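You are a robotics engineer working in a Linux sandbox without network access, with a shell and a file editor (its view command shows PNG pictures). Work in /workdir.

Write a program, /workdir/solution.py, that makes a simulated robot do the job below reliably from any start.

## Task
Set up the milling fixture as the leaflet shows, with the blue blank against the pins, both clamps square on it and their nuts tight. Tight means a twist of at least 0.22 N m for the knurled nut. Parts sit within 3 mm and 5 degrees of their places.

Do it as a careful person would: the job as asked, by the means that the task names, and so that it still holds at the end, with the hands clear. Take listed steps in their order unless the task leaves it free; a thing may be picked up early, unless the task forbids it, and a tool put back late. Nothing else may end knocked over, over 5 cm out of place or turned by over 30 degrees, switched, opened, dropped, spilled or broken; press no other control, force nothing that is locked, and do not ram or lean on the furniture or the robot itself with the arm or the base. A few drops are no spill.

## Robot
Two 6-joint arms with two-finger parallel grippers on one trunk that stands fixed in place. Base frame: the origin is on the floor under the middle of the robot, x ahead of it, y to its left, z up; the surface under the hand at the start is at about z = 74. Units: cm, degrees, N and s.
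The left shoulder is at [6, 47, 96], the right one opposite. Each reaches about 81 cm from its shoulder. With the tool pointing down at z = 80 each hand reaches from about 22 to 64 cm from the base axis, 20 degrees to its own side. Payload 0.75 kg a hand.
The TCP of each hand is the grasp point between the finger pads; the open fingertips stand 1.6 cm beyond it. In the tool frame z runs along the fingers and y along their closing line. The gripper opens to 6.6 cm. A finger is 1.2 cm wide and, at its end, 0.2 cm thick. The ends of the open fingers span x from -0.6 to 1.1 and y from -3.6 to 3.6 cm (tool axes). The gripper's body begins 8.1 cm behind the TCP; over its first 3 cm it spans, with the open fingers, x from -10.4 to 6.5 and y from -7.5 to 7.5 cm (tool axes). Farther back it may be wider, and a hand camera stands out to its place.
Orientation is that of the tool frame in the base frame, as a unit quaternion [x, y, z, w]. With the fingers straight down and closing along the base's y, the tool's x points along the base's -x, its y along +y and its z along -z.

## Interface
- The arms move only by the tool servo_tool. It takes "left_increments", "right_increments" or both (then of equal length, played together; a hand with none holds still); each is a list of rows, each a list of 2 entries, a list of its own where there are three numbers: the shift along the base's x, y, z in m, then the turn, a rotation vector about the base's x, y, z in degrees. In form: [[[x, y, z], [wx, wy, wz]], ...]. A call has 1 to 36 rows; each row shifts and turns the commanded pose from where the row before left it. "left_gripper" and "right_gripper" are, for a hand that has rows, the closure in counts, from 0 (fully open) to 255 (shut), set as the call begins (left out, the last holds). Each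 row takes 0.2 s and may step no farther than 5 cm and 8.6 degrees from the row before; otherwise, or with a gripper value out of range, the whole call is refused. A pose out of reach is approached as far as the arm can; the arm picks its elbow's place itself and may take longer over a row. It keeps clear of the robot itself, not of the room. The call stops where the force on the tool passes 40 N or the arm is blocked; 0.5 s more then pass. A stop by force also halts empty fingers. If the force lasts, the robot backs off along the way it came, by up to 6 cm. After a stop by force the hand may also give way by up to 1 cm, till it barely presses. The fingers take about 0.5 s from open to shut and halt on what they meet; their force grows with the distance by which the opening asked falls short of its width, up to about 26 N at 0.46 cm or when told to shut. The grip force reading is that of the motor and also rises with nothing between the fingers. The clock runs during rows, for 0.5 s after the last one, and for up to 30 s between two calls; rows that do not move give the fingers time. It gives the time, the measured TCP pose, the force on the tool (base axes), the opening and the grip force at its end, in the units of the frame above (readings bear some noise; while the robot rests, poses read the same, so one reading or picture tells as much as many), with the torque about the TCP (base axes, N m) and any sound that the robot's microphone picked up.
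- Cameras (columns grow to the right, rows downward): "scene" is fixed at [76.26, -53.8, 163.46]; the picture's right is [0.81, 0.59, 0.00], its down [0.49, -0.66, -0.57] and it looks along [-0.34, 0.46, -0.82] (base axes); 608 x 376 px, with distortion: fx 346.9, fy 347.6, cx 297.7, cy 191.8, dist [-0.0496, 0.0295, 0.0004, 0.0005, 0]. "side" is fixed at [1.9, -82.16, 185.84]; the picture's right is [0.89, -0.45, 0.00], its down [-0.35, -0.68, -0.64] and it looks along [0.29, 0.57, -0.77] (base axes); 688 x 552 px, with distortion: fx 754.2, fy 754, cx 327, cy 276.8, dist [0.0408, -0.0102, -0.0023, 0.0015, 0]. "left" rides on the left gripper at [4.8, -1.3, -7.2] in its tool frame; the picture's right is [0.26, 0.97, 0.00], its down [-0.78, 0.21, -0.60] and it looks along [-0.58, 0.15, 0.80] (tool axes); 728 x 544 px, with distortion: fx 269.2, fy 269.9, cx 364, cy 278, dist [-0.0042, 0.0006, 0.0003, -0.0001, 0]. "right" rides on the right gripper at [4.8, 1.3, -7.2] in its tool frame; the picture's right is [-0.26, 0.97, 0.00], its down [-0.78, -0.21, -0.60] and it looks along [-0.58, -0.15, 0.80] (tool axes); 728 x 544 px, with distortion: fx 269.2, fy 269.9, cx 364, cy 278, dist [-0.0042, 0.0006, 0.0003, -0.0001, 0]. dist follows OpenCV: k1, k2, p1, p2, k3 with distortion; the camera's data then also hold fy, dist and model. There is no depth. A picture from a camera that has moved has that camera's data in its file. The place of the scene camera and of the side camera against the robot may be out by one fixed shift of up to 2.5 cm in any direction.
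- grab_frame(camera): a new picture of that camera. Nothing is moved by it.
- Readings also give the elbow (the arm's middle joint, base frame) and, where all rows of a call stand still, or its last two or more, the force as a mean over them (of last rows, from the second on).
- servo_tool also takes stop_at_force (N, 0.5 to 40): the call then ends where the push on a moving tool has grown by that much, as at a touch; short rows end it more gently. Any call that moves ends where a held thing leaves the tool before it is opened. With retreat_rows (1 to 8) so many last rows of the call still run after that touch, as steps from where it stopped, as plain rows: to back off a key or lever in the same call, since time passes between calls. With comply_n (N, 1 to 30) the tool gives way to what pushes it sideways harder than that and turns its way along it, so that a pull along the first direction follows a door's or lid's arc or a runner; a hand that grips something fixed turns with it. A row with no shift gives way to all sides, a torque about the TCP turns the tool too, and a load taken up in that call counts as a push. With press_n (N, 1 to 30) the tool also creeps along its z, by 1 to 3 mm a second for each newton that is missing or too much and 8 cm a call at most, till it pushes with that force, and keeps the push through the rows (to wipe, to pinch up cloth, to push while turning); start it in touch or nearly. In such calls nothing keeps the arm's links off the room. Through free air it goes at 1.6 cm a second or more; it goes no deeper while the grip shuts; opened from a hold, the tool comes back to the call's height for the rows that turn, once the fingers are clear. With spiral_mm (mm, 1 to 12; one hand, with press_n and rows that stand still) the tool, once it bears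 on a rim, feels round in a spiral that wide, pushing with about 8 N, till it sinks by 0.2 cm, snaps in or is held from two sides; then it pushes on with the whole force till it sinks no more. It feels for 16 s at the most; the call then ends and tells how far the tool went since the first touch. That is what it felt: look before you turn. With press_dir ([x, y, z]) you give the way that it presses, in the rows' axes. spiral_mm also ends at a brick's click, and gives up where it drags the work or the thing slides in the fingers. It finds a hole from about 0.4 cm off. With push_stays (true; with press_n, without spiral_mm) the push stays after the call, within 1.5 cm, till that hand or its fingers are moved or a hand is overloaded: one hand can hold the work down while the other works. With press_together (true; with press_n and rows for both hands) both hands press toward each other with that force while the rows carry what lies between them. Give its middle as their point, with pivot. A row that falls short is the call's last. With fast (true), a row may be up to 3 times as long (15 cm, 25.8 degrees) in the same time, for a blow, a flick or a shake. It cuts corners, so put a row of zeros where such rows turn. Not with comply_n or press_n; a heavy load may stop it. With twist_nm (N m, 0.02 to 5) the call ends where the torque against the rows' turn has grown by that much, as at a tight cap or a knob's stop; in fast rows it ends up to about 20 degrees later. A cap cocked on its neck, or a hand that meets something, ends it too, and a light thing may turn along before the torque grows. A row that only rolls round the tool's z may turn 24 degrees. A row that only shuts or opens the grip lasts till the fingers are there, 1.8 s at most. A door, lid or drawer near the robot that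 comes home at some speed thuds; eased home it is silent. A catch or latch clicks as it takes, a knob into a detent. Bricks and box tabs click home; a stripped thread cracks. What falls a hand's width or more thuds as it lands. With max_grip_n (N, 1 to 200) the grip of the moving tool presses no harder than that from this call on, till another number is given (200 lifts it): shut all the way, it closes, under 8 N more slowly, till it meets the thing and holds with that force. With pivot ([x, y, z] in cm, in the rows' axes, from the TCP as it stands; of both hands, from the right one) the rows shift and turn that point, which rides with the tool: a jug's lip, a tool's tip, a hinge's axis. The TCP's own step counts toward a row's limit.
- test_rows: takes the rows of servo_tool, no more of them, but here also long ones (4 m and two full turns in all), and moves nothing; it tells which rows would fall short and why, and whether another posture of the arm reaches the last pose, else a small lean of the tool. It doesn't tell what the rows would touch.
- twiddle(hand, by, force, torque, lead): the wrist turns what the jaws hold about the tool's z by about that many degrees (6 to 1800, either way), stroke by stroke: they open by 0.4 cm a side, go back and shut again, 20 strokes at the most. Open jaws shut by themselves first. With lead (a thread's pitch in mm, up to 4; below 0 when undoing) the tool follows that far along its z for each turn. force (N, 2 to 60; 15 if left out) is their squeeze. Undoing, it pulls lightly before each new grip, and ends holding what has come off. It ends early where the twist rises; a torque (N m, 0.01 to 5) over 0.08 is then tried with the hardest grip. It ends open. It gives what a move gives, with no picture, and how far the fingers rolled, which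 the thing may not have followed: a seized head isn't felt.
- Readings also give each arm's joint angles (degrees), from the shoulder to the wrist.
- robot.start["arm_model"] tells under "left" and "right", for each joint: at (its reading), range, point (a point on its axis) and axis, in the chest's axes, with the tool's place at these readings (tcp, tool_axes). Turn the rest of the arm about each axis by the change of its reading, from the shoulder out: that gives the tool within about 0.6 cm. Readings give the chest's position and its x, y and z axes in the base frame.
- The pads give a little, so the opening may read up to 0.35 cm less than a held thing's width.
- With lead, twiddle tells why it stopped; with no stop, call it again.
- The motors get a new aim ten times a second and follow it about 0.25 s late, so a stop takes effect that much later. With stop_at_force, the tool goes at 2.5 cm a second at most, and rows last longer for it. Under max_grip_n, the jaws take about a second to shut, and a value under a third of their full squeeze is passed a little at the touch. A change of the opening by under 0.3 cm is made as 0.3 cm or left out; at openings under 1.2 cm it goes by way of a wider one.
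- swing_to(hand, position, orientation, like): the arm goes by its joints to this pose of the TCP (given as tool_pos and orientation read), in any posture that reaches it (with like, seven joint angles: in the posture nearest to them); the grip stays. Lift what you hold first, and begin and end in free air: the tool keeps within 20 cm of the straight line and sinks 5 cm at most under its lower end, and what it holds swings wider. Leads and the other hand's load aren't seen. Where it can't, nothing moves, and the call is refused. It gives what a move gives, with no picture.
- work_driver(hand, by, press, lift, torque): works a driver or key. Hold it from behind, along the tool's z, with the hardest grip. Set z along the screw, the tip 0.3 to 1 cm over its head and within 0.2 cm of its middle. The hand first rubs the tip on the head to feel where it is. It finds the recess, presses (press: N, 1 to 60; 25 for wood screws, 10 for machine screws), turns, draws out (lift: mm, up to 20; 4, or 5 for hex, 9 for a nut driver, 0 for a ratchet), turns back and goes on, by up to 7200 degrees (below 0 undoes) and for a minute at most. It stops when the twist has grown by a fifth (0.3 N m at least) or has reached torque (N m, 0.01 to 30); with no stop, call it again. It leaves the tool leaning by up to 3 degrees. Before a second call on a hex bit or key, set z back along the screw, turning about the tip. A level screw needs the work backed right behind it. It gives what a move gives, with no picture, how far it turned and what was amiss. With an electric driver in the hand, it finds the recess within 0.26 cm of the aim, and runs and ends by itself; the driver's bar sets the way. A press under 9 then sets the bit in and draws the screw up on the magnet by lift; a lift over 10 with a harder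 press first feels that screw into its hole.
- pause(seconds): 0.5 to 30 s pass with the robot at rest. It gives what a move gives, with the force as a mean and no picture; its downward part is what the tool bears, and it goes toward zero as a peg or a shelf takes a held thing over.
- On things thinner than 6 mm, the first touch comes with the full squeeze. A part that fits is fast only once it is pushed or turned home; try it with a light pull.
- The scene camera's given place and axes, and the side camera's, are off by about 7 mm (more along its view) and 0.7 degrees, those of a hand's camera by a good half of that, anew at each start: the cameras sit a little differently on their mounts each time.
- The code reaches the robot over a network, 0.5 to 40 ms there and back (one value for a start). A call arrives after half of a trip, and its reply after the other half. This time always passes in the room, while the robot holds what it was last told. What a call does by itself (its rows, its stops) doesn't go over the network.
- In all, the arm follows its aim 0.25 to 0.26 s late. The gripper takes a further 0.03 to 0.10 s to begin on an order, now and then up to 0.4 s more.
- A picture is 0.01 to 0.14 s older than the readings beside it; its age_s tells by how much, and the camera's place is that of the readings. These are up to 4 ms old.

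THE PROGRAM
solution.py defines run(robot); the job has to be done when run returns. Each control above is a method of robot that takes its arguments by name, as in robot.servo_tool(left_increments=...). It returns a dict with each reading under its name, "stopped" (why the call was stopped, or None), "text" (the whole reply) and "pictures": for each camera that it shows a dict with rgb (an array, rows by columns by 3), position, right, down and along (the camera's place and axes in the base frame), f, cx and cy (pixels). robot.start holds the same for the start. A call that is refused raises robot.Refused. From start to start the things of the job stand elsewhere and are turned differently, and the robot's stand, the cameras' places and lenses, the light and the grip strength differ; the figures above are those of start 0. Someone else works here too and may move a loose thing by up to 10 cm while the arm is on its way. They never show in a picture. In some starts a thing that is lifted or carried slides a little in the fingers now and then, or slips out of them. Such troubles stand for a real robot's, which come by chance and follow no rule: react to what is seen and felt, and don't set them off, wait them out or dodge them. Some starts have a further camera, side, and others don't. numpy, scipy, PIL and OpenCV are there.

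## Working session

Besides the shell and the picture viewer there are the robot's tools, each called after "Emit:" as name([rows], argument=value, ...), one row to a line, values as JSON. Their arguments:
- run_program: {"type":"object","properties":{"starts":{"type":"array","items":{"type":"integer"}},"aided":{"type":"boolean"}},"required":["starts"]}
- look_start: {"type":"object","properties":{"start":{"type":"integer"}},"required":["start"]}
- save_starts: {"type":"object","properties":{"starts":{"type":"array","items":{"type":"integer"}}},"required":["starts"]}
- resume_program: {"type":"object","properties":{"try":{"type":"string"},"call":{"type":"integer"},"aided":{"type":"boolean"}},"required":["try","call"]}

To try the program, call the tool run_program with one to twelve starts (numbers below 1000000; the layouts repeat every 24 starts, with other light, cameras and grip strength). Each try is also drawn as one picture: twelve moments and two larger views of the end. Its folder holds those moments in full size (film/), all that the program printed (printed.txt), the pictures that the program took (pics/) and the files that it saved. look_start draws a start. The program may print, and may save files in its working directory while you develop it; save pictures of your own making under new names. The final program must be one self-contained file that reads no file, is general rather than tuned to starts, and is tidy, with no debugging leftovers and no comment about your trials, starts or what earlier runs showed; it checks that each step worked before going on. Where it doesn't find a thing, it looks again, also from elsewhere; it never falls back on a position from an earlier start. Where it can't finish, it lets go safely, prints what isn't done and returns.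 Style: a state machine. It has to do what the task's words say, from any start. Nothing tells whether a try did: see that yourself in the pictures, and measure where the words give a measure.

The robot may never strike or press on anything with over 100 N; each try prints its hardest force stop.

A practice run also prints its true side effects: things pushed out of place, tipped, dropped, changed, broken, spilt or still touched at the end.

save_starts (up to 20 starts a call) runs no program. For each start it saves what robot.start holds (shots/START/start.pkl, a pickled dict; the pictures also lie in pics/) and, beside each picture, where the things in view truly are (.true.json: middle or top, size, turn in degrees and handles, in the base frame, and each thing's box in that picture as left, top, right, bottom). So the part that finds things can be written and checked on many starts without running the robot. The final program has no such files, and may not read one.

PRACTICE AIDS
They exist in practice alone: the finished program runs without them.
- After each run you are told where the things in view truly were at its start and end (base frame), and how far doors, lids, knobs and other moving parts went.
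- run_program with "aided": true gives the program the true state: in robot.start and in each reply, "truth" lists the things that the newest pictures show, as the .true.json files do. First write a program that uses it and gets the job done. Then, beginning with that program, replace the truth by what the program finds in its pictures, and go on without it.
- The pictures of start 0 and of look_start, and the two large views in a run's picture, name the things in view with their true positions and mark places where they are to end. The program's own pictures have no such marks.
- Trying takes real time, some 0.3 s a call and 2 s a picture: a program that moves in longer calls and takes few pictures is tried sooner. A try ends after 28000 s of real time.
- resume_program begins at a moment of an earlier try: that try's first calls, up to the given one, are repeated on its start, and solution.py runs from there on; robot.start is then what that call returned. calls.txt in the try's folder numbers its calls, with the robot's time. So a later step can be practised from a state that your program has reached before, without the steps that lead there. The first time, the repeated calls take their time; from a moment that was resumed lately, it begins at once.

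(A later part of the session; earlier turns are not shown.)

```bash
cd /workdir; cat src/60_job.py
```

```text
# ---------------------------------------------------------------- the job

class State(enum.Enum):
    SURVEY = enum.auto()
    CHOOSE = enum.auto()
    SEARCH = enum.auto()
    DRAG = enum.auto()
    PICK = enum.auto()
    PLACE = enum.auto()
    THREAD = enum.auto()
    TIGHTEN = enum.auto()
    CHECK = enum.auto()
    INSPECT = enum.auto()
    RECOVER = enum.auto()
    FINISH = enum.auto()
    DONE = enum.auto()


class Job:
    """The state machine; each state is a method that gives the next state."""

    PATIENCE = 26

    def __init__(self, robot):
        self.link = Link(robot)
        self.arms = list(self.link.arms.values())
        self.world = self.hand = self.part = self.plan = self.left_in = self.lost = None
        self.hands, self.steps, self.seated, self.tight, self.phantoms = {}, [], [], [], []
        self.rounds, self.troubles = collections.Counter(), collections.Counter()
        self.state = State.SURVEY

    def run(self):
        while self.state is not State.DONE:
            if self.state in (State.CHOOSE, State.RECOVER):
                self.rounds[len(self.seated)] += 1
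                if self.rounds[len(self.seated)] > self.PATIENCE:
                    self.state = State.FINISH
            try:
                self.state = getattr(self, self.state.name.lower())()
            except (Trouble, np.linalg.LinAlgError) as trouble:
                print(f"{self.state.name.lower()}: {trouble}")
                self.troubles[self.part] += 1
                if self.state in (State.PICK, State.PLACE, State.CHECK) and isinstance(self.plan, Carry):
                    self.plan.arm.failed.append(self.plan.pick if self.state is State.PICK else self.plan.drop)
                self.state = State.DONE if self.state is State.FINISH else State.RECOVER

    # ----- helpers

    @property
    def step(self):
        return self.steps[len(self.seated)]

    def loose(self, *kinds):
        return [part for part in self.world.of_kind(*kinds) if part not in self.seated]

    def goal_of(self, part):
        return next(place for kind, place in self.steps[len(self.seated):] if kind == part.kind)

    def use(self, arm):
        """Make one hand the working one, with the other out of its way."""
        for other in self.hands.values():
            if other.arm is not arm:
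                other.park()
        self.hand = self.hands[arm]
        return self.hand

    def believed(self, found):
        """The things found, less those that were twice looked for in vain at the same place; doubtful ones last."""
        def doubts(thing):
            return sum(other.kind == thing.kind and overlap(thing, other) for other in self.phantoms)

        return sorted([thing for thing in found if doubts(thing) < 2], key=doubts)

    def take_stock(self, views, kinds):
        """Find anew the things of some kinds that are not yet in their places."""
        world = self.world
        world.things = [thing for thing in world.things if thing not in self.loose(*kinds)]
        for kind, count in COUNTS.items():
            missing = count - len(world.of_kind(kind))
            if missing and kind in kinds:
                found = find(world, views, kind, np.array([55, 0, world.bench]), (33, 59))
                world.things += self.believed(found)[:missing]

    def views_of(self, spot):
        """Pictures of a spot from three sides."""
        hand, views = self.use(min(self.arms, key=lambda arm: np.linalg.norm(arm.shoulder - spot))), []
        for swivel in (0, 35, -35):
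            heading = hand.arm.bearing(spot) + swivel * DEG
            tool = view_pose(hand.arm, spot, 24, heading, 5 * DEG, self.world.bench + 14)
            if tool is not None:
                hand.travel(tool, **hand.arm.opened(FULL_OPENING))
                views.append(hand.look(spot))
        return views

    def lose(self, part):
        self.lost = part
        self.world.things.remove(part)
        return State.SEARCH

    def look_again(self, part):
        """Fit a resting part in a close picture; gives how it has moved, or None where it is not there."""
        before, view = part.pose, self.hand.look(part.middle)
        faint = not is_upright(before) and before[2, 3] > self.world.bench + 2
        support = fit_resting(part, [view], self.world.bodies(part), 0.9, min(0.25, 0.8 / part.shape.radius))
        if support > (0.17 if faint else 0.27):
            return part.pose @ inverse(before)
        self.phantoms.append(Thing(part.kind, before))
        return None

    # ----- states

    def survey(self):
        """Calibrate both arms on the plate and look over the bench."""
        survey, views = Survey(self.arms, BENCH), []
        for arm in self.arms:
            arm.swing(posted(arm, PARKED))
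        for arm in self.arms:
            views += calibrate(arm, survey) + scan(arm, LOOKOUTS[1:])
        self.world = World(survey.plate)
        for arm in self.arms:
            arm.wood = wood_colour([arm.place(view) for view in views if view.arm is arm], self.world.bench)
        self.world.outline = bench_outline(self.world, views)
        self.hands = {arm: Hand(arm, self.world) for arm in self.arms}
        self.steps = leaflet_steps(survey.plate)
        self.take_stock(views, COUNTS)
        return State.CHOOSE

    def choose(self):
        """Pick the part for the leaflet's next step, or one that is in its way, and plan how to move it."""
        if len(self.seated) == len(self.steps):
            return State.INSPECT
        kind, place = self.step
        room = [Thing(kind, shifted(place.pose, rise * UP)) for rise in (0, place.entry)]
        parts = [part for part in self.loose(*HEIGHTS) if any(overlap(part, taken) for taken in room)]
        for self.part in parts:
            if kind == self.part.kind == "nut" and on_axis(self.part, place):
                return State.TIGHTEN
            if kind == self.part.kind and sits(self.part, place):
                self.seated.append(self.part)
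                return State.CHOOSE
        parts = parts or self.loose(kind)
        if not parts:
            return State.SEARCH
        parts.sort(key=lambda part: np.linalg.norm(part.middle - place.pose[:3, 3])
                   + 60 * (part.kind in PEGS and not is_upright(part.pose)) + 50 * (self.troubles[part] // 2))
        for self.part in parts:
            goal = self.goal_of(self.part)
            self.plan = plan_carry(self.world, self.arms, self.part, goal, direct=self.part.kind == kind)
            draggable = self.part.kind in PERIODS and self.part.pose[2, 3] < self.world.bench + 0.8
            if draggable and (self.plan is None or self.plan.cost > 14):
                self.plan = plan_drag(self.world, self.arms, self.part) or self.plan
            if self.plan:
                return State.PICK if isinstance(self.plan, Carry) else State.DRAG
        print(f"choose: no hand can get at the {self.part.kind}")
        self.rounds[len(self.seated)] += 4
        self.phantoms.append(Thing(self.part.kind, self.part.pose))
        return self.lose(self.part)

    def search(self):
        """Look for a missing part: first near where it was lost, then all over the bench, then on the plate."""
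        world, kind, views, lost, self.lost = self.world, self.step[0], [], self.lost, None
        if lost:
            kind, spot = lost.kind, np.r_[lost.middle[:2], world.bench]
            views = self.views_of(spot)
            found = self.believed(find(world, views, kind, spot, (15, 15))) if views else []
            if found:
                world.things.append(found[0])
                return State.CHOOSE
        swivel = (15, -15, 0)[self.rounds[len(self.seated)] % 3]
        for arm in self.arms:
            self.use(arm).travel(posted(arm, LOOKOUTS[0]))
            views += scan(arm, LOOKOUTS, swivel)
        self.take_stock(views, ("stand", "board", kind))
        if len(world.of_kind(kind)) < COUNTS[kind]:
            for top in world.of_kind(*TOPS):
                world.things += self.believed(find_on_top(world, self.views_of(top.middle), kind, top))[:1]
                if len(world.of_kind(kind)) == COUNTS[kind]:
                    break
        if not self.loose(kind):
            self.take_stock(views, COUNTS)
        if not self.loose(kind):
            self.rounds[len(self.seated)] += 5
            self.phantoms.clear()
            raise Trouble(f"no {kind} is to be seen")
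        return State.CHOOSE

    def drag(self):
        """Draw a part in with the shut fingertips on its top."""
        plan, part = self.plan, self.part
        hand, before = self.use(plan.arm), part.middle
        hand.travel(shifted(plan.start, HOVER * UP), **plan.arm.opened(0))
        change = self.look_again(part)
        if change is None:
            return self.lose(part)
        if np.linalg.norm(part.middle - before) > 0.8:
            return State.CHOOSE
        plan.arm.line(shifted(plan.start, carry(change, plan.start[:3, 3]) - plan.start[:3, 3]), 1.0, free=False)
        plan.arm.press(6, 1.2 * plan.stroke)
        hand.lift(HOVER)
        part.pose = change @ plan.result
        return self.lose(part)

    def pick(self):
        """Go over the part, see that it is still there, and take it."""
        plan, part = self.plan, self.part
        hand, before = self.use(plan.arm), part.middle
        hand.travel(shifted(plan.pick, HOVER * UP), **plan.arm.opened(plan.opening))
        change = self.look_again(part)
        if change is None:
            return self.lose(part)
        tool = change @ plan.pick
        if np.linalg.norm(part.middle - before) > 0.8 or plan.arm.solve(tool, 3 * DEG) is None:
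            return State.CHOOSE
        hand.take(part, tool, plan.hold.span)
        hand.lift(HOVER)
        return State.PLACE

    def place(self):
        """Bring the held part to its place, and let it go there."""
        hand, place, kind = self.hand, self.plan.place, self.part.kind
        self.left_in, final = place, place is self.step[1]
        aside = place.pose[:3, :3] @ [0.4, -0.6, 0] if final and kind == "blank" else np.zeros(3)
        over = shifted(place.pose, aside + (place.entry + (1.3 if place.entry else 2.3)) * UP)
        hand.travel(hand.tool_for(over, self.plan.drop))
        if place.entry:
            hand.enter(place)
        else:
            hand.align(shifted(over, -0.5 * UP))
        if kind == "nut" and final:
            return State.THREAD
        if not place.release:
            hand.lay(shifted(place.pose, aside), final)
        self.part.pose = place.pose
        if aside.any():
            hand.push_home(place, self.plan.leaving)
        else:
            hand.let_go(self.plan.leaving)
        hand.lift(HOVER)
        return State.CHECK

    def thread(self):
        """Start the held nut on its thread."""
        hand, place, nut = self.hand, self.step[1], self.part
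        arm, nut.pose = hand.arm, hand.held_pose
        hold = inverse(arm.pose) @ frame(nut.pose[:3, 3], rot_z(heading_of(arm.pose)))
        wrench = Wrench(self.world, arm, nut, place, hold)
        wrench.height = hand.above(place)
        try:
            wrench.turn(max(wrench.heading - 60 * DEG, wrench.headings.min(initial=wrench.heading - 10 * DEG)), 0.15)
        finally:
            hand.let_go(NUT_OPENING)
        hand.lift(HOVER)
        return State.CHECK

    def tighten(self):
        """Run the nut down its stud, stroke by stroke, and pull it up tight."""
        nut, place = self.part, self.step[1]
        ways = [(Wrench(self.world, arm, nut, place, hold.pose), hold.cost)
                for arm in self.arms for hold in holds_of("nut")]
        wrench = max(ways, key=lambda way: min(len(way[0].headings), 30) - 6 * way[1])[0]
        if len(wrench.headings) < 5:
            raise Trouble("no hand can turn the nut")
        arm, hand, turned = wrench.arm, self.use(wrench.arm), 0.0
        wrench.height = nut.pose[2, 3] - place.pose[2, 3]
        hand.travel(shifted(wrench.tool(wrench.headings[0]), HOVER * UP), **arm.opened(NUT_OPENING))
        arm.line(wrench.tool(wrench.headings[0]), 1.0)
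        try:
            while nut not in self.tight and turned < (3 if wrench.height > 0.62 else 10) * 2 * np.pi:
                low = wrench.height < 0.22
                first, last = wrench.middle(13 if low else 99)[[0, -1]]
                wrench.go_back(first)
                if fit_placed(nut, place, [hand.look(wrench.seat)], self.world.bodies(nut)) > SEEN:
                    wrench.height = nut.pose[2, 3] - place.pose[2, 3]
                wrench.grip(first, -0.3)
                free = wrench.turn(last, -0.2, twist_nm=0.15 if low else 0.25) and arm.torque < 0.27
                turned += first - last
                wrench.height = max(0.0, wrench.height - PITCH * (first - last) / (2 * np.pi))
                if not free and wrench.pull_up() > TIGHT:
                    self.tight.append(nut)
        finally:
            nut.pose = shifted(place.pose, wrench.height * UP)
            hand.let_go(NUT_OPENING)
        hand.lift(HOVER)
        if nut not in self.tight and wrench.height > 0.62:
            print("tighten: the nut has not caught its thread")
            self.plan = plan_carry(self.world, self.arms, nut, place)
            return State.PICK if self.plan else State.CHOOSE
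        self.left_in = place
        return State.CHECK

    def check(self):
        """See whether the part rests where it was put, if need be from more sides."""
        part, place = self.part, self.left_in
        final, spot = place is self.step[1], place.pose[:3, 3]
        if not final and not place.entry:
            return self.lose(part) if self.look_again(part) is None else State.CHOOSE
        riding = part.kind == "nut" and part not in self.tight
        seen = find_placed(self.world, part, place, [self.hand.look(spot)])
        if not seen or not (riding or sits(part, place)):
            seen = find_placed(self.world, part, place, self.views_of(spot))
        if not seen:
            print(f"check: the {part.kind} is not where it was put")
            return self.lose(part)
        if not riding:
            if not sits(part, place):
                self.tight = [nut for nut in self.tight if nut is not part]
                raise Trouble(f"the {part.kind} does not sit in its place")
            part.pose = place.pose if place.release else part.pose
            self.seated += [part] if final else []
        return State.CHOOSE

    def inspect(self):
        """See that the blank and the clamps have kept their places while the nuts were tightened."""
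        views = self.views_of(self.world.plate[:3, 3] + 2 * UP)
        for part, (kind, place) in zip(self.seated, self.steps):
            if kind in PERIODS:
                if fit_placed(part, place, views, self.world.bodies(part)) < SEEN or not sits(part, place, 1):
                    print(f"not done: a {kind} has not kept its place")
        return State.FINISH

    def recover(self):
        """After any trouble: get the hand clear, then go on with the part if it is still held, or look for it."""
        hand = self.hand
        if hand is None:
            return State.CHOOSE if self.steps else State.SURVEY
        part = hand.part
        hand.arm.get_in_step()
        if part and part.kind == "nut" and hand.has_entered(self.step[1], -0.08, 0.35):
            self.left_in = self.step[1]
            hand.let_go(NUT_OPENING)
            hand.lift(HOVER)
            return State.CHECK
        if not hand.holds():
            if part:
                part.pose = hand.held_pose
                hand.let_go(max(hand.arm.width + 1, self.plan.leaving))
            hand.lift(HOVER)
            return self.lose(part) if part else State.CHOOSE
        hand.lift(HOVER)
        if self.troubles[part] % 4:
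            hand.measure_grasp(hand.look(hand.held_pose[:3, 3]))
            part.pose = hand.held_pose
            direct = part.kind == self.step[0] and self.troubles[part] % 4 < 3
            held = hand.arm, Hold(hand.grasp, 0, span=hand.span)
            plan = plan_carry(self.world, self.arms, part, self.goal_of(part), held, direct)
            if plan:
                self.plan = plan
                return State.PLACE
        hand.set_down(central_spots(self.world, self.arms))
        return self.lose(part)

    def finish(self):
        """Put down what is held, take the hands away and tell what is not done."""
        if not self.steps:
            print("not done: the plate was not found, so no part is in its place")
        for kind, _ in self.steps[len(self.seated):]:
            print(f"not done: a {kind} is not in its place")
        for hand in self.hands.values():
            if hand.part:
                hand.set_down(central_spots(self.world, self.arms))
            hand.park()
        return State.DONE


def run(robot):
    Job(robot).run()
```

```bash
cd /workdir; awk -F'[][ ]' '$2>=88 && $2<=175' runs/047_start95/log.txt | cut -c1-220 | head -150
```

```text
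[88 134]  brought [ 0.1 -0.5  4.3] [-0.2 -0.2  0. ] F [-4.6  3.8  5. ]
[90 135]  held 0.55 [ 0.1 -0.   0.1] [-0.  3.  0.] trim [ 0.2  0.1 -0.1] w 1.26 
[91 137]  aligned [-0.6  0.1 -0.6] [0.2 0.2 0. ] F [ 7.8 -7.9 -2.3]
[92 138]  brought [ 0.9 -0.9  3.4] [-0.1 -0.2  0. ] F [0.  0.6 2.2]
[94 139]  held 0.59 [ 0.1 -0.   0.2] [-0.   0.3  0. ] trim [0.1 0.1 0. ] w 1.26 
[96 141]  aligned [ 0.4  0.3 -0.7] [ 0.1  0.  -0. ] F [ 7.4 -6.3 -1.4]
[97 142]  brought [ 0.8 -0.1  2.3] [-0.1 -0.1 -0. ] F [ 1.5 -1.3  1.7]
[98 142]  held 0.46 [-0.2 -0.  -0.6] [-0.   0.2  0. ] trim [ 0.  -0.3 -0.2] w 1.26 
[99 144]  brought [ 0.6 -0.4  1.8] [-0.1 -0.  -0. ] F [ 2.6 -3.   2.3]
[99 144]  entered [ 0.6 -0.4  5.3] [-0.1 -0.  -0. ] F [ 2.6 -3.   2.3]
[102 146]  see PLACED1 button 0.57 [-0.  -0.   1.3] 0.0
[102 146] ===== 2 button [42.94 36.1  75.3 ] left cost 1.7 open 2.8/2.5 pick [42.78 35.95 77.29] h45 l30 drop [53.88  1.01 78.68] h-30 l30  cpu 0
[104 152]  see PICK button 0.74 [ 0.3 -0.4  0.6] 0.0 trim [0. 0. 0.]
[106 155]  took [ 0.5 -1.3 -0.5] w 1.26
[109 161]  held 0.51 [-0.3 -0.1  2.1] [ 0.   0.3 -0. ] trim [ 0.3 -0.1 -0.2] w 1.26 
[112 164]  aligned [-0.3 -0.2 -1. ] [-0.   0.1 -0. ] F [ 4.6 -5.1 -1.5]
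[113 165]  brought [ 0.8 -1.5  3.8] [-0.4 -0.6  0. ] F [ 1.8 -1.2  3.8]
[115 166]  held 0.53 [ 0.3 -0.1  0.1] [ 0.  -1.4 -0. ] trim [ 0.5 -0.  -0.3] w 1.26 
[116 167]  aligned [-0.3  0.6 -0.2] [-0.1  0.1  0. ] F [-7.   6.7  0.4]
[117 169]  brought [ 1.5 -0.9  2.6] [-0.2 -0.1  0. ] F [-3.7  4.2  2.3]
[118 169]  held 0.61 [ 0.3 -0.   0.1] [-0.  -8.9  0. ] trim [ 0.3  0.2 -0.3] w 1.26 
[119 173]  brought [ 3.7 -1.4  4.6] [-0.8 -0.8  0. ] F [-6.9  6.1  2.7]
[120 180]  press [-1.6  0.8 -8.1] stopped in row 2 (left hand): it sank and bears again, or is
[124 182]  held 0.50 [-0.2  0.1  1. ] [-0.  -4.7  0. ] trim [ 0.2  0.1 -0.3] w 1.26 
[124 182] !!! TROUBLE place a pose is out of the left arm's reach
[124 182] PRINT place: a pose is out of the left arm's reach
[127 184]  held 0.46 [1.4 0.  1.6] [ 0.   2.3 -0. ] trim [ 0.1  0.1 -0. ] w 1.26 
[127 184] recover -> PLACE
[129 191]  held 0.47 [-1.2  0.1 -0.9] [-0. -3.  0.] trim [ 0.1 -0.1 -0. ] w 1.26 
[132 195]  aligned [-0.  -1.1  1.3] [ 0. -0. -0.] F [ 5.2 -5.5 -2.3]
[133 196]  brought [-0.2 -0.7  2.1] [-0.2  0.   0. ] F [ 0.5 -1.4  4.4]
[134 196]  held 0.47 [-0.2  0.   0.3] [-0.1  0.1  0. ] trim [ 0.   0.1 -0.2] w 1.26 
[135 197]  brought [ 0.9 -1.3  6.5] [-0.3 -0.2 -0. ] F [-4.8  3.8  8.3]
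[136 202]  press [ 1.6 -0.6 -8.5] stopped in row 2 (left hand): it sank and bears again, or is
[138 204]  entered [ 2.4 -1.8  1.8] [-0.5 -0.9  0. ] F [ 4.5 -3.2 -4.7]
[141 206]  see PLACED1 button 0.62 [-0.1 -0.1  1.8] 0.0
[141 206] ===== 2 button [50.1   6.91 76.34] left cost 5.6 open 2.8/2.1 pick [50.1   8.14 77.87] h90 l-45 drop [52.89  1.22 78.22] h165 l-45  cpu 1
[143 214]  see PICK button 0.58 [0.5 0.  2.2] 0.0 trim [-0.5  0.   0.2]
[146 217]  took [-0.5  1.1  0.7] w 1.26
[150 232]  held 0.61 [3.  0.  9.2] [  0.  -33.4   0. ] trim [-0.2 -0.1 -0.1] w 1.26 [0.0, 0.0, 0.0, 0.0, 0.61, 0.59, 0.0, 0.0, 0.0, 0.0, 0.37]
[150 232] !!! TROUBLE place the button has turned in the fingers
[150 232] PRINT place: the button has turned in the fingers
[153 235]  held 0.00 [-0. -0.  0.] [0. 0. 0.] trim [-0.3 -0.2  0. ] w 1.26 [0.0, 0.0, 0.0, 0.0, 0.0, 0.0, 0.28, 0.0, 0.0, 0.0, 0.0]
[153 235] !!! TROUBLE recover the button is not seen between the fingers
[153 235] PRINT recover: the button is not seen between the fingers
[156 237]  held 0.00 [-0. -0.  0.] [0. 0. 0.] trim [-0.3 -0.4 -0.2] w 1.26 [-0.1, 0.0, 0.0, 0.0, 0.0, 0.0, 0.0, 0.0, 0.0, 0.0, 0.0]
[156 237] !!! TROUBLE recover the button is not seen between the fingers
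[156 237] PRINT recover: the button is not seen between the fingers
[162 249]  NOTE set down [38.93 -0.87 80.06] h-55 l-0
[162 249] recover -> SEARCH
[169 263] search -> CHOOSE [55.09  4.89 76.38] [('button', 38.7, -0.7, 74.7)]
[169 263] ===== 2 button [38.68 -0.67 74.71] left cost 9.6 open 2.8/2.8 pick [38.3  -0.12 75.89] h-55 l10 drop [40.89  6.25 75.86] h22 l10 RELAY cpu 2
[172 274]  see PICK button 0.71 [ 0.4 -0.1 -0.3] 0.3 trim [0. 0. 0.]
[174 277]  took [-1.2 -0.   0.1] w 1.26
```

```bash
cd /workdir; cat src/10_arm.py
```

```text
# ---------------------------------------------------------------- arms

UPPER_ARM, FOREARM, HAND = np.array([5.957, 0, 30.007]), 30.0, 19.98
ELBOW_STRAIGHT = np.arctan2(UPPER_ARM[0], UPPER_ARM[2])
JOINT_LOW = np.array([-170, -95, 30, -120, 12, -165]) * DEG
JOINT_HIGH = np.array([170, 66, 165, 120, 120, 165]) * DEG
SOFTNESS = np.array([0.35, 0.17, 0.29, 1.0, 0.6, 1.0]) * DEG / 100  # how far each joint gives, per N cm
FULL_OPENING, FINGERTIP = 6.6, np.array([0.38, 0, 1.3])


def chain(shoulder, q):
    """The tool's pose, and a point on and the direction of each joint's axis."""
    base = rot_z(q[0])
    upper = base @ rot_y(q[1])
    fore = upper @ rot_y(q[2])
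    rolled = fore @ rot_z(q[3])
    tool = rolled @ rot_y(q[4]) @ rot_z(q[5])
    elbow = shoulder + upper @ UPPER_ARM
    wrist = elbow + fore[:, 2] * FOREARM
    points = np.array([shoulder, shoulder, elbow, wrist, wrist, wrist])
    axes = np.array([UP, base[:, 1], base[:, 1], fore[:, 2], rolled[:, 1], tool[:, 2]])
    return frame(wrist + tool[:, 2] * HAND, tool), points, axes


def jacobian(shoulder, q):
    tool, points, axes = chain(shoulder, q)
    return np.vstack([np.cross(axes, tool[:3, 3] - points).T, axes.T])


def joints_at(shoulder, pose):
    """The elbow-up joint angles for a tool pose, or None where it is out of reach."""
    wrist = pose[:3, 3] - pose[:3, 2] * HAND - shoulder
    upper = np.linalg.norm(UPPER_ARM)
    cos = (wrist @ wrist - upper ** 2 - FOREARM ** 2) / (2 * upper * FOREARM)
    if abs(cos) > 1:
        return None
    bend, swing = np.arccos(cos), np.arctan2(wrist[1], wrist[0])
    lift = np.arctan2(np.hypot(*wrist[:2]), wrist[2]) - np.arctan2(FOREARM * np.sin(bend), upper + FOREARM * cos)
    m = (rot_z(swing) @ rot_y(lift + bend)).T @ pose[:3, :3]
    return np.array([swing, lift - ELBOW_STRAIGHT, bend + ELBOW_STRAIGHT, np.arctan2(m[1, 2], m[0, 2]),
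                     np.arccos(np.clip(m[2, 2], -1, 1)), np.arctan2(m[2, 1], -m[2, 0])])


class Arm:
    """One arm, steered by its joints. It learns how far each soft joint stays behind its command."""

    def __init__(self, link, side):
        self.link, self.side = link, side
        start = link.reading
        model, picture = start["arm_model"][side], start["pictures"][side]
        chest = np.array(start["chest position"])
        self.shoulder = np.round(chest + model["point"][1], 1)
        tool = from_axes(chest + model["tcp"], model["tool_axes"])
        tool[:3, 3] = start[side + "_tool_pos"]
        self.nominal_mount = inverse(tool) @ camera_pose(picture)
        self.mount = self.nominal_mount.copy()
        self.offsets, self.footing, self.trim = np.zeros(6), np.eye(4), np.zeros(3)
        self.wood = None
        self.aim = tool
        self.in_step = False
        self.load = 0.0
        self.failed = []
        # Per joint, the lag by its own weight, by friction, by friction under weight, and per kg carried.
        self.lag = np.array([[0, 0.3, 0, 0], [-1.28, 0.18, 0.58, -0.9], [-0.6, 0.3, 0.15, -1.0],
                             [-0.9, 0.15, 0, -2], [-0.6, 0.1, 0, -2], [0, 0.3, 0, 0]]) * DEG
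        self.lag_doubt = np.array([np.diag(np.square([0.12, 0.07, 0.07, 0.5]) * DEG ** 2)] * 6)
        self.q = None
        self.update()

    # ----- readings

    def update(self):
        """Merge the rounded readings into one set of joint angles."""
        reading, side = self.link.reading, self.side
        mirror = -1 if side == "left" else 1
        read = np.array(reading[side + "_joint angles"])[[0, 1, 3, 4, 5, 6]] * [mirror, 1, 1, mirror, 1, mirror] * DEG
        tool = from_quaternion(reading[side + "_tool_pos"], reading[side + "_orientation"])
        weight = 1 / np.r_[[0.008] * 3, [0.04 * DEG] * 3]
        design = np.vstack([jacobian(self.shoulder, read) * weight[:, None], np.eye(6) / (0.03 * DEG)])
        miss = np.r_[twist(chain(self.shoulder, read)[0], tool) * weight, np.zeros(6)]
        self.q = read + np.linalg.lstsq(design, miss, rcond=None)[0]
        self.width = reading[side + "_width"]
        self.torque = reading[side + "_ft_torque"][2]

    def pose_at(self, q):
        return shifted(self.footing @ chain(self.shoulder, q + self.offsets)[0], self.trim)

    @property
    def pose(self):
        return self.pose_at(self.q)

    def solve(self, pose, slack=0.0):
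        """The joint readings that put the tool truly at a pose, or None."""
        q = joints_at(self.shoulder, inverse(self.footing) @ shifted(pose, -self.trim))
        if q is None:
            return None
        q = q - self.offsets
        return q if np.all((q > JOINT_LOW - slack) & (q < JOINT_HIGH + slack)) else None

    def need(self, pose, slack=6 * DEG):
        q = self.solve(pose, slack)
        if q is None:
            raise Trouble(f"a pose is out of the {self.side} arm's reach")
        return q

    def bearing(self, position):
        return np.arctan2(position[1] - self.shoulder[1], position[0] - self.shoulder[0])

    # ----- the lag of the joints

    def levers(self, q, sense):
        tool, points, axes = chain(self.shoulder, q)
        masses = np.array([points[2], points[3], tool[:3, 3] - 11 * tool[:3, 2], tool[:3, 3]])
        lever = -np.cross(axes[None], masses[:, None] - points[None])[..., 2]
        lever[0, 2:] = lever[1, 3:] = 0
        own = np.array([0.9, 0.6, 1.0, 0]) @ lever / [1, 100, 55, 12, 12, 12]
        carried = self.load * lever[3] / [1, 55, 35, 20, 20, 20]
        return np.stack([own, sense, sense * np.abs(own + 0.7 * carried), carried], axis=1)

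    def lag_at(self, q, sense):
        return (self.levers(q, sense) * self.lag).sum(axis=1)

    def learn_lag(self, sense, slid):
        seen = joints_at(self.shoulder, self.aim) - self.q
        for j, x in enumerate(self.levers(self.q, sense)):
            if slid[j]:
                spread = self.lag_doubt[j] @ x
                gain = spread / (x @ spread + (0.25 * DEG) ** 2)
                self.lag[j] += gain * np.clip(seen[j] - x @ self.lag[j], -0.8 * DEG, 0.8 * DEG)
                self.lag_doubt[j] -= np.outer(gain, spread)

    # ----- commands

    def servo(self, rows, **options):
        return self.link.call("servo_tool", **{self.side + "_increments": rows}, **options)

    def send(self, commands, rest=0, **options):
        """Play commanded joint angles as rows, rounded as the robot takes them so that no error adds up."""
        rows = []
        for q in commands:
            step = twist(self.aim, chain(self.shoulder, q)[0])
            count = int(max(np.linalg.norm(step[:3]) / 4.9, np.linalg.norm(step[3:]) / (8.5 * DEG))) + 1
            shift, turn = (step[:3] / count / 100).round(4), (step[3:] / count / DEG).round(2)
            rows += [[shift.tolist(), turn.tolist()]] * count
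            self.aim = twisted(self.aim, count * np.r_[100 * shift, DEG * turn])
        rows += [[[0, 0, 0], [0, 0, 0]]] * rest
        for first in range(0, len(rows), 36):
            reply = self.servo(rows[first:first + 36], **options)
            reason = reply["stopped"] or next((text for name, text in reply.items() if "out of reach" in name), None)
            if reason:
                self.in_step = False
                raise Stopped(reason)

    def get_in_step(self):
        """Give the arm an absolute command, so that the commanded pose is known again."""
        self.aim = chain(self.shoulder, self.q + self.lag_at(self.q, np.zeros(6)))[0]
        self.link.call("swing_to", hand=self.side, position=list(self.aim[:3, 3]), orientation=to_quaternion(self.aim),
                       like=list(self.link.reading[self.side + "_joint angles"]))
        self.in_step = True

    def follow(self, path, free=True, **options):
        """Go through joint readings, one a row, each commanded ahead by the lag."""
        if not self.in_step:
            self.get_in_step()
        start, commands, last, sense = self.q, [], self.q, np.zeros(6)
        for q in path:
            moves = np.abs(q - last) > 0.06 * DEG
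            sense, last = np.where(moves, np.sign(q - last), sense), np.where(moves, q, last)
            commands.append(q + self.lag_at(q, sense))
        self.send(commands, **options)
        if free:
            self.learn_lag(sense, (self.q - start) * sense > 0.5 * DEG)

    def way(self, start, pose, pace, straight):
        """Joint readings, one a row, that lead from others to a pose: straight for the tool, or even in the joints."""
        first, goal = self.pose_at(start), self.need(pose)
        step = twist(first, pose)
        turn = max(np.linalg.norm(step[3:]), np.abs(goal - start).max())
        rows = max(np.linalg.norm(step[:3]) / pace, turn / (min(pace, 4) * 2 * DEG))
        count = int(rows) + (2 if rows > 0.6 else 1) + (rows > 3)
        speeds = np.minimum(np.minimum(np.arange(1, count + 1) * 0.55, np.arange(count, 0, -1) * 0.35), 1)
        fractions = np.cumsum(speeds) / speeds.sum()
        if straight:
            return [self.need(twisted(first, step * fraction), 15 * DEG) for fraction in fractions]
        return [start + (goal - start) * fraction for fraction in fractions]

    def swing(self, pose, pace=4.0, **options):
        self.follow(self.way(self.q, pose, pace, False), **options)

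    def line(self, pose, pace=1.5, **options):
        self.follow(self.way(self.q, pose, pace, True), **options)

    def raised(self, pose, height, back=0.0):
        """A pose lifted to a height, and drawn toward the shoulder by at least so much or until it is in reach."""
        inward = unit((self.shoulder - pose[:3, 3]) * [1, 1, 0])
        for more in np.arange(0, 12, 0.5):
            result = shifted(pose, max(0, height - pose[2, 3]) * UP + (back + more) * inward)
            if self.solve(result, 3 * DEG) is not None:
                return result
        return shifted(pose, max(0, height - pose[2, 3]) * UP)

    def push(self, pose, force):
        """Go to a pose at which something stops the tool, and on by as much as the joints give under a force."""
        q = self.need(pose)
        self.line(self.pose_at(q + SOFTNESS * (force @ jacobian(self.shoulder, q)[:3])), 0.5, free=False)

    def settle(self, pose, within, tries=2):
        """Aim anew until the fingertips are within so much of their place along each base axis."""
        for _ in range(tries):
            if np.all(np.abs(carry(pose, FINGERTIP) - carry(self.pose, FINGERTIP)) < within):
                break
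            self.follow([self.need(pose)], free=False)

    def opened(self, opening):
        """The option that sets the fingers as a call begins."""
        return {self.side + "_gripper": round(float(np.clip(255 * (1 - opening / FULL_OPENING), 0, 255)))}

    def grip(self, opening):
        self.send([], rest=1, **self.opened(opening))

    def press(self, force, stroke=None, **options):
        """Let the robot push the tool down, then on along a stroke; the commanded pose is then no longer known."""
        rows = [[[0, 0, 0], [0, 0, 0]]] * 2
        if stroke is not None:
            count = int(np.linalg.norm(stroke) / 0.6) + 1
            rows = rows * 3 + [[list(stroke / count / 100), [0, 0, 0]]] * count
        self.in_step = False
        self.servo(rows, press_n=force, press_dir=[0, 0, -1], **options)

    # ----- the hand's camera

    def adjust(self, errors):
        """Take on the errors of the joints' readings, of the camera's mount and of the shoulder's place."""
        self.offsets, self.mount = errors[:6], twisted(self.nominal_mount, errors[6:12])
        self.footing = moved(np.eye(4), np.r_[errors[12:], 0], self.shoulder)

    def true_camera(self, nominal):
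        return self.pose_at(joints_at(self.shoulder, nominal @ inverse(self.nominal_mount))) @ self.mount

    def look(self):
        time.sleep(0.25)
        view = View(self.link.picture(self.side))
        view.arm, view.opening = self, self.width
        return self.place(view)

    def place(self, view):
        """Give a picture the pose that the best known errors imply."""
        view.pose = self.true_camera(view.nominal)
        view.tool = view.pose @ inverse(self.mount)
        view.fingers = fingers_at(view.tool, view.opening)
        return view


class Link:
    """Passes calls to the robot and keeps both arms' readings fresh."""

    def __init__(self, robot):
        self.robot, self.reading = robot, robot.start
        self.arms = {side: Arm(self, side) for side in ("left", "right")}

    def call(self, name, **arguments):
        try:
            self.reading = getattr(self.robot, name)(**arguments)
        except self.robot.Refused as refusal:
            raise Trouble(f"{name} was refused: {refusal}") from refusal
        for arm in self.arms.values():
            arm.update()
        return self.reading

    def picture(self, camera):
        return self.robot.grab_frame(camera=camera)["pictures"][camera]
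```

```bash
cd /workdir; ls dev; cat dev/t57.py; cat dev/dry.py | head -120
```

```text
an.py
base.py
build.sh
cal.pkl
cal.py
cl.py
dry.py
ds.py
exp.sh
geo.py
hook.py
ins.py
l00.png
l03.png
l20.png
l23.png
lag.py
lag2.py
lag3.py
lay.py
lay2.py
ld.py
m.png
m2.png
mock.py
mont.py
rec.py
sheet.py
sol.py
summ.py
summ2.py
t.py
t1.py
t10.py
t11.py
t12.py
t13.py
t14.py
t15.py
t16.py
t2.py
t3.py
t30.py
t31.py
t32.py
t33.py
t34.py
t35.py
t36.py
t37.py
t38.py
t39.py
t4.py
t40.py
t41.py
t42.py
t43.py
t44.py
t45.py
t46.py
t47.py
t48.py
t49.py
t5.py
t50.py
t51.py
t52.py
t53.py
t54.py
t55.py
t56.py
t57.py
t6.py
t7.py
t8.py
t9.py
vis.py
w
x1.py
x2.py
x3.py
x30.py
x31.py
x32.py
x4.py
x5.py
x6.py
x7.py
x8.py
import re,glob,collections,sys
S=collections.defaultdict(list)
for f in sorted(glob.glob('/workdir/runs/0*/log.txt')):
    run=f.split('/')[-2]
    if run[:3] not in sys.argv[1:]: continue
    blocks=re.split(r'\n(?=\[\d+ \d+\] =====)',open(f).read())
    for b in blocks[1:]:
        h=b.split('\n')[0]
        m=re.search(r'\[(\d+) \d+\] ===== \d+ (button|pin|post) .*drop .* l(-?\d+) (RELAY)?',h)
        if not m or m[4]: continue
        lean=int(m[3]); n=b.count(' aligned'); tr=b.count('!!! TROUBLE')+b.count('not where'); 
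        key='<=-35' if lean<=-35 else '-35..5' if lean<5 else '5..20' if lean<=20 else '..35' if lean<=35 else '..45' if lean<=45 else '>45'
        S[key].append((run,int(m[1]),m[2],n,tr,lean))
for k,v in S.items():
    print(k,len(v),'first try',sum(x[3]==1 and not x[4] for x in v),'troubled',sum(x[4]>0 for x in v),'mean aligns %.1f'%(sum(x[3] for x in v)/len(v)))
    if k in('<=-35','>45','-35..5'): print('   ',[x for x in v] if len(v)<45 else [x for x in v if x[4]])
# dry run: kinematic fake robot, vision stubbed -> catches code errors and shows plans
import sys,os,glob,pickle; os.makedirs('/tmp/dry',exist_ok=True); os.chdir('/tmp/dry')
src=open('/workdir/solution.py').read()
import types; M=types.ModuleType('solm'); sys.modules['solm']=M; exec(compile(src,'/workdir/solution.py','exec'),M.__dict__)
from solm import *
import numpy as np
def dry(run):
    link,survey,views=M.load(open(sorted(glob.glob(f'/workdir/runs/{run}/state_*.pkz'))[0],'rb').read())
    pl,out,th=pickle.load(open(f'/workdir/dev/w/w_{run}.pkl','rb')); W=World(pl); W.outline=out; W.things=[Thing(*t) for t in th]
    class R: n=0; t=0
    for a in link.arms.values(): a.torque=0
    M.REC=R
    job=Job.__new__(Job); init=Link; M.Link=lambda r:link; job.__init__(None); M.Link=init
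    job.world=W; job.hands={a:Hand(a,W) for a in job.arms}; job.steps=leaflet_steps(pl); job.state=State.CHOOSE
    def follow(a,path,free=True,**o):
        R.n+=1; R.t+=.2*len(path)+.5; a.q=path[-1]; a.in_step=True
        if a.side+'_gripper' in o: a.width=6.6*(1-o[a.side+'_gripper']/255)
        if o.get('twist_nm',1)<.2: a.in_step=False; raise Stopped('twist')
    Arm.follow=follow
    def grip(a,w): a.width=max(w,WIDTHS[job.part.kind]-.15); R.t+=1
    Arm.grip=grip; Arm.get_in_step=lambda a:None; Wrench.pull_up=lambda w:out.append(f'[{w.arm.side[0]}{len(w.headings)*7.5:.0f}]') or 1; Arm.press=lambda *a,**k:None
    Hand.look=lambda h,t:None; Hand.measure_grasp=lambda h,v:None; Job.look_again=lambda j,p:np.eye(4)
    def fp(p,pl,v,b):
        if p.kind!='nut' or p in job.tight: p.pose=pl.pose
        elif job.state is State.CHECK: p.pose=shifted(pl.pose,.8*UP)
        else: return 0
        return 1
    M.fit_placed=fp; M.find_placed=lambda w,p,pl,v:fp(p,pl,v,None)
    M.print=lambda *a:out.append('!'+a[0][8:]) if not a[0].startswith('not done') and '!'+a[0][8:] not in out else None
    def search(j): W.things.append(j.part); return State.CHOOSE
    Job.search=search; M.save=lambda j:None
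    ch=Job.choose; out=[]
    def choose(j):
        r=ch(j)
        if R.t>3000: return State.DONE
        if r is State.PICK: p=j.plan; out.append(f"{j.part.kind[:2]}{p.arm.side[0].upper()}{np.arctan2(-p.pick[2,0],-p.pick[2,2])/DEG:.0f}"+(f'({p.cost:.0f})' if p.cost>4 else '')+('' if p.place is j.step[1] else '>h' if p.place.entry else '>f'))
        if r is State.DRAG: out.append(f'drag{np.linalg.norm(j.plan.stroke):.0f}({j.plan.cost:.0f})')
        return r
    Job.choose=choose; cl=Hand.clearance; gaps=[]
    t0=time.time(); job.run(); Job.choose=ch
    print(run,f'{time.time()-t0:.0f}s sim {R.t:.0f}',' '.join(out),flush=True)
for r in sys.argv[1:]: dry(r)
```

```bash
cd /workdir; cat dev/ld.py; cat dev/hook.py | head -150
```

```text
import sys,pickle,glob,json; sys.path.insert(0,'/workdir/dev')
import sol as S
from sol import *
np.set_printoptions(precision=2,suppress=True,linewidth=200)
def calls(run):
    f=open(f'/workdir/runs/{run}/calls.pkl','rb'); out=[]
    try:
        while True: out.append(pickle.load(f))
    except EOFError: return out
def getview(path):
    v=View.__new__(View); v.__dict__.update(pickle.load(open(path+'.pkl','rb'))); v.field=None
    if 'fingers' not in v.__dict__: v.fingers=fingers_at(v.tool,v.opening)
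    return v
def joint_log(run,side,first=None):
    C=calls(run)
    class R: start=C[0][3] if first is None else first; Refused=KeyError
    l=Link(R()); a=l.arms[side]; rows=[]
    for name,n,kw,r in C[1:]:
        if name=='swing_to' and kw['hand']==side: a.aim=from_quaternion(kw['position'],kw['orientation'])
        for s,w in kw.get(side+'_increments',[]): a.aim=twisted(a.aim,np.r_[np.array(s)*100,np.array(w)*DEG])
        if 'time' in r:
            l.reading=r; a.update()
            if side+'_increments' in kw: rows.append((n,len(kw[side+'_increments']),joints_at(a.shoulder,a.aim)/DEG,a.q/DEG,np.array(r[side+'_force'])))
    return rows

def draw(view,shape,pose,bodies=(),half=60,scale=3.4,centre=None,col=(0,255,0)):
    c=view.project(carry(pose,shape.middle)) if centre is None else np.array(centre,float)
    M=np.array([[scale,0,(half-c[0])*scale],[0,scale,(half-c[1])*scale]]); n=int(2*half*scale)
    im=cv2.warpAffine(view.rgb,M,(n,n),flags=cv2.INTER_CUBIC)
    t=Trace(view,shape,pose,bodies)
    for p in t.pixels@M[:,:2].T+M[:,2]: cv2.circle(im,(int(p[0]*16),int(p[1]*16)),18,col,-1,cv2.LINE_AA,4)
    return im
def sheet(ims,cols,out='/tmp/m.png'):
    ims=list(ims); H=max(i.shape[0] for i in ims);W=max(i.shape[1] for i in ims)
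    ims=[cv2.copyMakeBorder(i,0,H-i.shape[0],0,W-i.shape[1],0) for i in ims]
    while len(ims)%cols: ims.append(ims[0]*0)
    cv2.imwrite(out,np.vstack([np.hstack(ims[i:i+cols]) for i in range(0,len(ims),cols)])[...,::-1])
def label(im,t):
    cv2.putText(im,t,(4,16),0,.5,(0,0,0),3); cv2.putText(im,t,(4,16),0,.5,(255,255,0),1); return im
def picture(run,n,side): 
    return cv2.imread(f'/workdir/runs/{run}/pics/{n:03d}_{side}.png')[...,::-1].copy()
def surveyed(run):
    link,survey,views=S.load(open(sorted(glob.glob(f'/workdir/runs/{run}/state_*.pkz'))[0],'rb').read())
    for side in ('left','right'):
        fs=sorted(glob.glob(f'/workdir/runs/{run}/pics/*_{side}.png'))[1:]
        for v,f in zip([v for v in views if v.arm.side==side],fs): v.rgb=cv2.imread(f)[...,::-1].copy(); v.field=None
    return link,survey,views

def frames(run):
    """call number -> (picture dict with rgb, reading before it)"""
    C=calls(run); fs=sorted(f for f in glob.glob(f'/workdir/runs/{run}/pics/*.png') if not f.split('/')[-1].startswith('000')); fs.sort(key=lambda f:int(f.split('/')[-1].split('_')[0])); out={}; k=len(fs)-sum(c[0]=='grab_frame' for c in C); reading=C[0][3]
    for name,n,kw,r in C[1:]:
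        if 'left_tool_pos' in r: reading=r
        if name=='grab_frame': out[n]=(fs[k],r['pictures'][kw['camera']],kw['camera'],reading); k+=1
    return out
def state_before(run,n):
    f=[f for f in sorted(glob.glob(f'/workdir/runs/{run}/state_*.pkz')) if int(f.split('state_')[1][:4])<=n][-1]
    return S.load(open(f,'rb').read())
def view_at(job,F,n,target=None):
    f,p,side,reading=F[n]; arm=job.link.arms[side]; job.link.reading=reading; arm.update(); arm.trim=np.zeros(3)
    job.link.picture=lambda c:dict(p,rgb=cv2.imread(f)[...,::-1].copy()); sl=time.sleep; time.sleep=lambda t:0
    v=job.hands[arm].look(arm.pose[:3,3] if target is None else target); time.sleep=sl; v.n=n; return v
def wmap(W,arms=(),extra=(),sc=5,text=''):
    im=np.full((75*sc,130*sc,3),255,np.uint8)
    P=lambda p:np.int32(np.c_[(65-p[:,1])*sc,(85-p[:,0])*sc])
    cv2.polylines(im,[P(W.outline.reshape(-1,2))],True,(150,120,60))
    col=dict(button=(0,0,0),pin=(0,160,160),post=(200,150,0),blank=(0,0,255),clamp=(60,60,60),nut=(0,150,0),washer=(200,0,200))
    for t in W.things:
        c=carry(t.pose,t.shape.corners); h=cv2.convexHull(P(c))
        if t.kind in col: cv2.fillConvexPoly(im,h,col[t.kind])
        else: cv2.polylines(im,[h],True,(100,100,100))
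        if t.kind in PEGS and not is_upright(t.pose) or t.kind=='clamp': cv2.line(im,*map(tuple,P(carry(t.pose,[[0,0,1.8],[0,0,7]] if t.kind in PEGS else [[0,0,0],[-5,0,0]])).tolist()),(255,0,0))
    for sh,p in extra: cv2.polylines(im,[cv2.convexHull(P(carry(p,sh.corners)))],True,(255,0,0))
    for a in arms:
        for r in (59,70): cv2.circle(im,tuple(P(a.shoulder[None])[0].tolist()),r*sc,(200,200,200))
    return label(im,text)
def dataset(kinds,pat='*'):
    out=[]
    for f in sorted(glob.glob(f'/tmp/ds_{pat}.pkl')):
        for d in pickle.load(open(f,'rb')):
            if d['kind'] in kinds and d['views']:
                vs=[]
                for x in d['views']:
                    v=View.__new__(View); v.__dict__.update(x); v.field=v.colours=None; v.fingers=fingers_at(v.tool,v.opening); vs.append(v)
                d['views']=vs; d['B']=[(SHAPES[k],p) for k,p in d['bodies']]; out.append(d)
    return out

# ---- development only: logging hooks
def desc(T):
    return f"{T[:3,3].round(2)} h{np.arctan2(-T[0,1],T[1,1])/DEG:.0f} l{np.arctan2(-T[2,0],-T[2,2])/DEG:.0f}"
def wrapfn(owner,name,after=None,before=None):
    f=getattr(owner,name) if owner else globals()[name]
    def g(*a,**k):
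        b=before(*a,**k) if before else None
        r=f(*a,**k)
        if after: after(r,b,*a,**k)
        return r
    setattr(owner,name,g) if owner else globals().__setitem__(name,g)
LAST={}
def hook():
    def st(name):
        f=getattr(Job,name)
        def g(job):
            try:
                if name in('choose','thread','tighten','recover','search','inspect'): save(job)
            except Exception as e: log('SAVE FAILED',e)
            t0=time.process_time()
            try: r=f(job)
            except Trouble as e: log('!!! TROUBLE',name,e); raise
            if name=='choose' and r is State.PICK: p=job.plan; log('=====',len(job.seated),job.part.kind,job.part.middle,p.arm.side,f'cost {p.cost:.1f} open {p.opening:.1f}/{p.leaving:.1f}','pick',desc(p.pick),'drop',desc(p.drop),'' if p.place is job.step[1] else 'RELAY',f'cpu {time.process_time()-t0:.0f}')
            elif name=='choose' and r is State.DRAG: p=job.plan; log('===== DRAG',job.part.kind,job.part.middle,p.arm.side,p.cost,desc(p.start),p.stroke)
            elif name in('survey','search'): log(name,'->',r.name,job.world.plate[:3,3],[(t.kind,*t.middle.round(1).tolist()) for t in job.world.things[3:] if t not in job.seated and (name=='survey' or t.kind==job.step[0])])
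            elif name in('recover','finish','drag','tighten','inspect') or r is State.SEARCH: log(name,'->',r.name)
            return r
        setattr(Job,name,g)
    for s in State:
        if s.name!='DONE': st(s.name.lower())
    wrapfn(Arm,'look',lambda v,b,a:(setattr(v,'n',REC.n),LAST.update(view=v)))
    def la(r,b,job,part):
        v=LAST['view']; s=LAST['support']; t=twist(b,part.pose); log(' see',job.state.name,part.kind,f'{s:.2f}',mm(t[:3]),f'{t[5]/DEG:.1f}','trim',mm(job.hand.arm.trim))
        draw(v,[(part.shape,part.pose)],part.middle,half=70 if part.shape.radius<3 else 200,scale=2.9 if part.shape.radius<3 else 1.015,text=f'{job.state.name} {s:.2f}')
    wrapfn(Job,'look_again',la,lambda job,part:part.pose)
    def fp(r,b,part,place,views,bodies):
        t=twist(place.pose,part.pose); log(' see',f'PLACED{len(views)}',part.kind,f'{r:.2f}',mm(t[:3]),f'{t[5]/DEG:.1f}')
        for v in views[:2]: draw(v,[(part.shape,part.pose)],part.middle,half=70 if part.shape.radius<3 else 200,scale=2.9 if part.shape.radius<3 else 1.015,text=f'placed {r:.2f}')
    wrapfn(None,'fit_placed',fp); wrapfn(None,'fit_cocked',fp)
    wrapfn(None,'find_on_top',lambda r,b,w,v,k,base:log(' NOTE on top',base.kind,[t.middle for t in r],f'cpu {time.process_time()-b:.0f}'),lambda *a:time.process_time())
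    wrapfn(None,'fit_shape',lambda r,b,*a,**k:LAST.update(support=r[1],fits=LAST.get('fits',[])[-12:]+[r[1]]))
    wrapfn(None,'fit_held',lambda r,b,*a,**k:LAST.update(held=r[1]))
    def tn(r,b,w,h,sink=0,**k):
        if "twist_nm" in k or sink>0: log(' turn',w.arm.side,f'{b/DEG:.0f}>{h/DEG:.0f} at {w.heading/DEG:.0f} height {w.height:.2f}',w.arm.torque,w.arm.width,mm(((w.arm.pose@w.hold)[:3,3]-w.seat)@w.arm.pose[:3,:3])[:2],'' if r else w.arm.link.reading['stopped'][:60])
    wrapfn(Wrench,'turn',tn,lambda w,*a,**k:w.heading)
    wrapfn(Wrench,'short_stroke',lambda r,b,w,h:log(' short',r,w.arm.width,w.arm.link.reading[w.arm.side+'_gripper_force']))
    wrapfn(Wrench,'pull_up',lambda r,b,w:log(' NOTE pulled up',float(r),desc(w.arm.pose),'arc',len(w.headings)*7.5))
    wrapfn(Hand,'set_down',lambda r,b,h,s:log(' NOTE set down',desc(h.arm.pose)))
    f=Hand.measure_grasp
    def mg(h,v):
        b=h.grasp; LAST['fits']=[]; LAST['held']=0
        try: f(h,v)
        finally:
            t=twist(b,h.grasp); s=LAST['held']; log(' held',f'{s:.2f}',mm(carry(h.grasp@inverse(b),FINGERTIP)-FINGERTIP),(t[3:]/DEG).round(1),'trim',mm(h.arm.trim),'w',h.arm.width,[round(float(x),2) for x in LAST['fits']] if len(LAST['fits'])>4 or s<.4 else '')
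            sh=h.part.shape; draw(v,[(sh,v.tool@h.grasp)],carry(v.tool,FINGERTIP),half=70 if sh.radius<3 else 200,scale=2.9 if sh.radius<3 else 1.015,text=f'held {s:.2f}')
    Hand.measure_grasp=mg
    def off(h,pose): return mm((h.held_pose-pose)[:3,3]),(twist(h.tool_for(pose,h.arm.pose),h.arm.pose)[3:]/DEG).round(1),'F',np.array(h.arm.link.reading[h.arm.side+'_force'])
    wrapfn(Hand,'align',lambda r,b,h,p:log(' aligned',*off(h,p)))
    wrapfn(Hand,'bring',lambda r,b,h,p,*a,**k:log(' brought',*off(h,p)))
    wrapfn(Arm,'push',lambda r,b,a,p,f:log(' pushed',mm((a.pose-p)[:3,3]),(twist(p,a.pose)[3:]/DEG).round(1),'want',f,'F',np.array(a.link.reading[a.side+'_force'])))
    wrapfn(Hand,'enter',lambda r,b,h,p:log(' entered',*off(h,p.pose)))
    wrapfn(Hand,'take',lambda r,b,h,p,t,sp:log(' took'+(' NOTE rough' if sp else ''),mm((carry(h.arm.pose,FINGERTIP)-carry(t,FINGERTIP))@t[:3,:3]),'w',h.arm.width))
    wrapfn(Hand,'travel',lambda r,b,h,g,**k:log(' at',mm((h.arm.pose-g)[:3,3])) if np.abs((h.arm.pose-g)[:3,3]).max()>.35 else 0)
    wrapfn(Arm,'press',lambda r,b,a,*x,**k:log(' press',mm((a.pose-b)[:3,3]),a.link.reading['stopped'][:60] if a.link.reading['stopped'] else None),lambda a,*x,**k:a.pose)
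def go(job):
    globals()['print']=lambda *a:(log('PRINT',*a),a[0].startswith('not done') and not LAST.get('told') and (LAST.update(told=1),builtins.print(*a)))
    try: job.run()
    except Exception as e: log(traceback.format_exc()); builtins.print('CRASH',repr(e)[:100])
def run(robot):
    global REC
    REC=Rec(robot); hook(); go(Job(REC))
```

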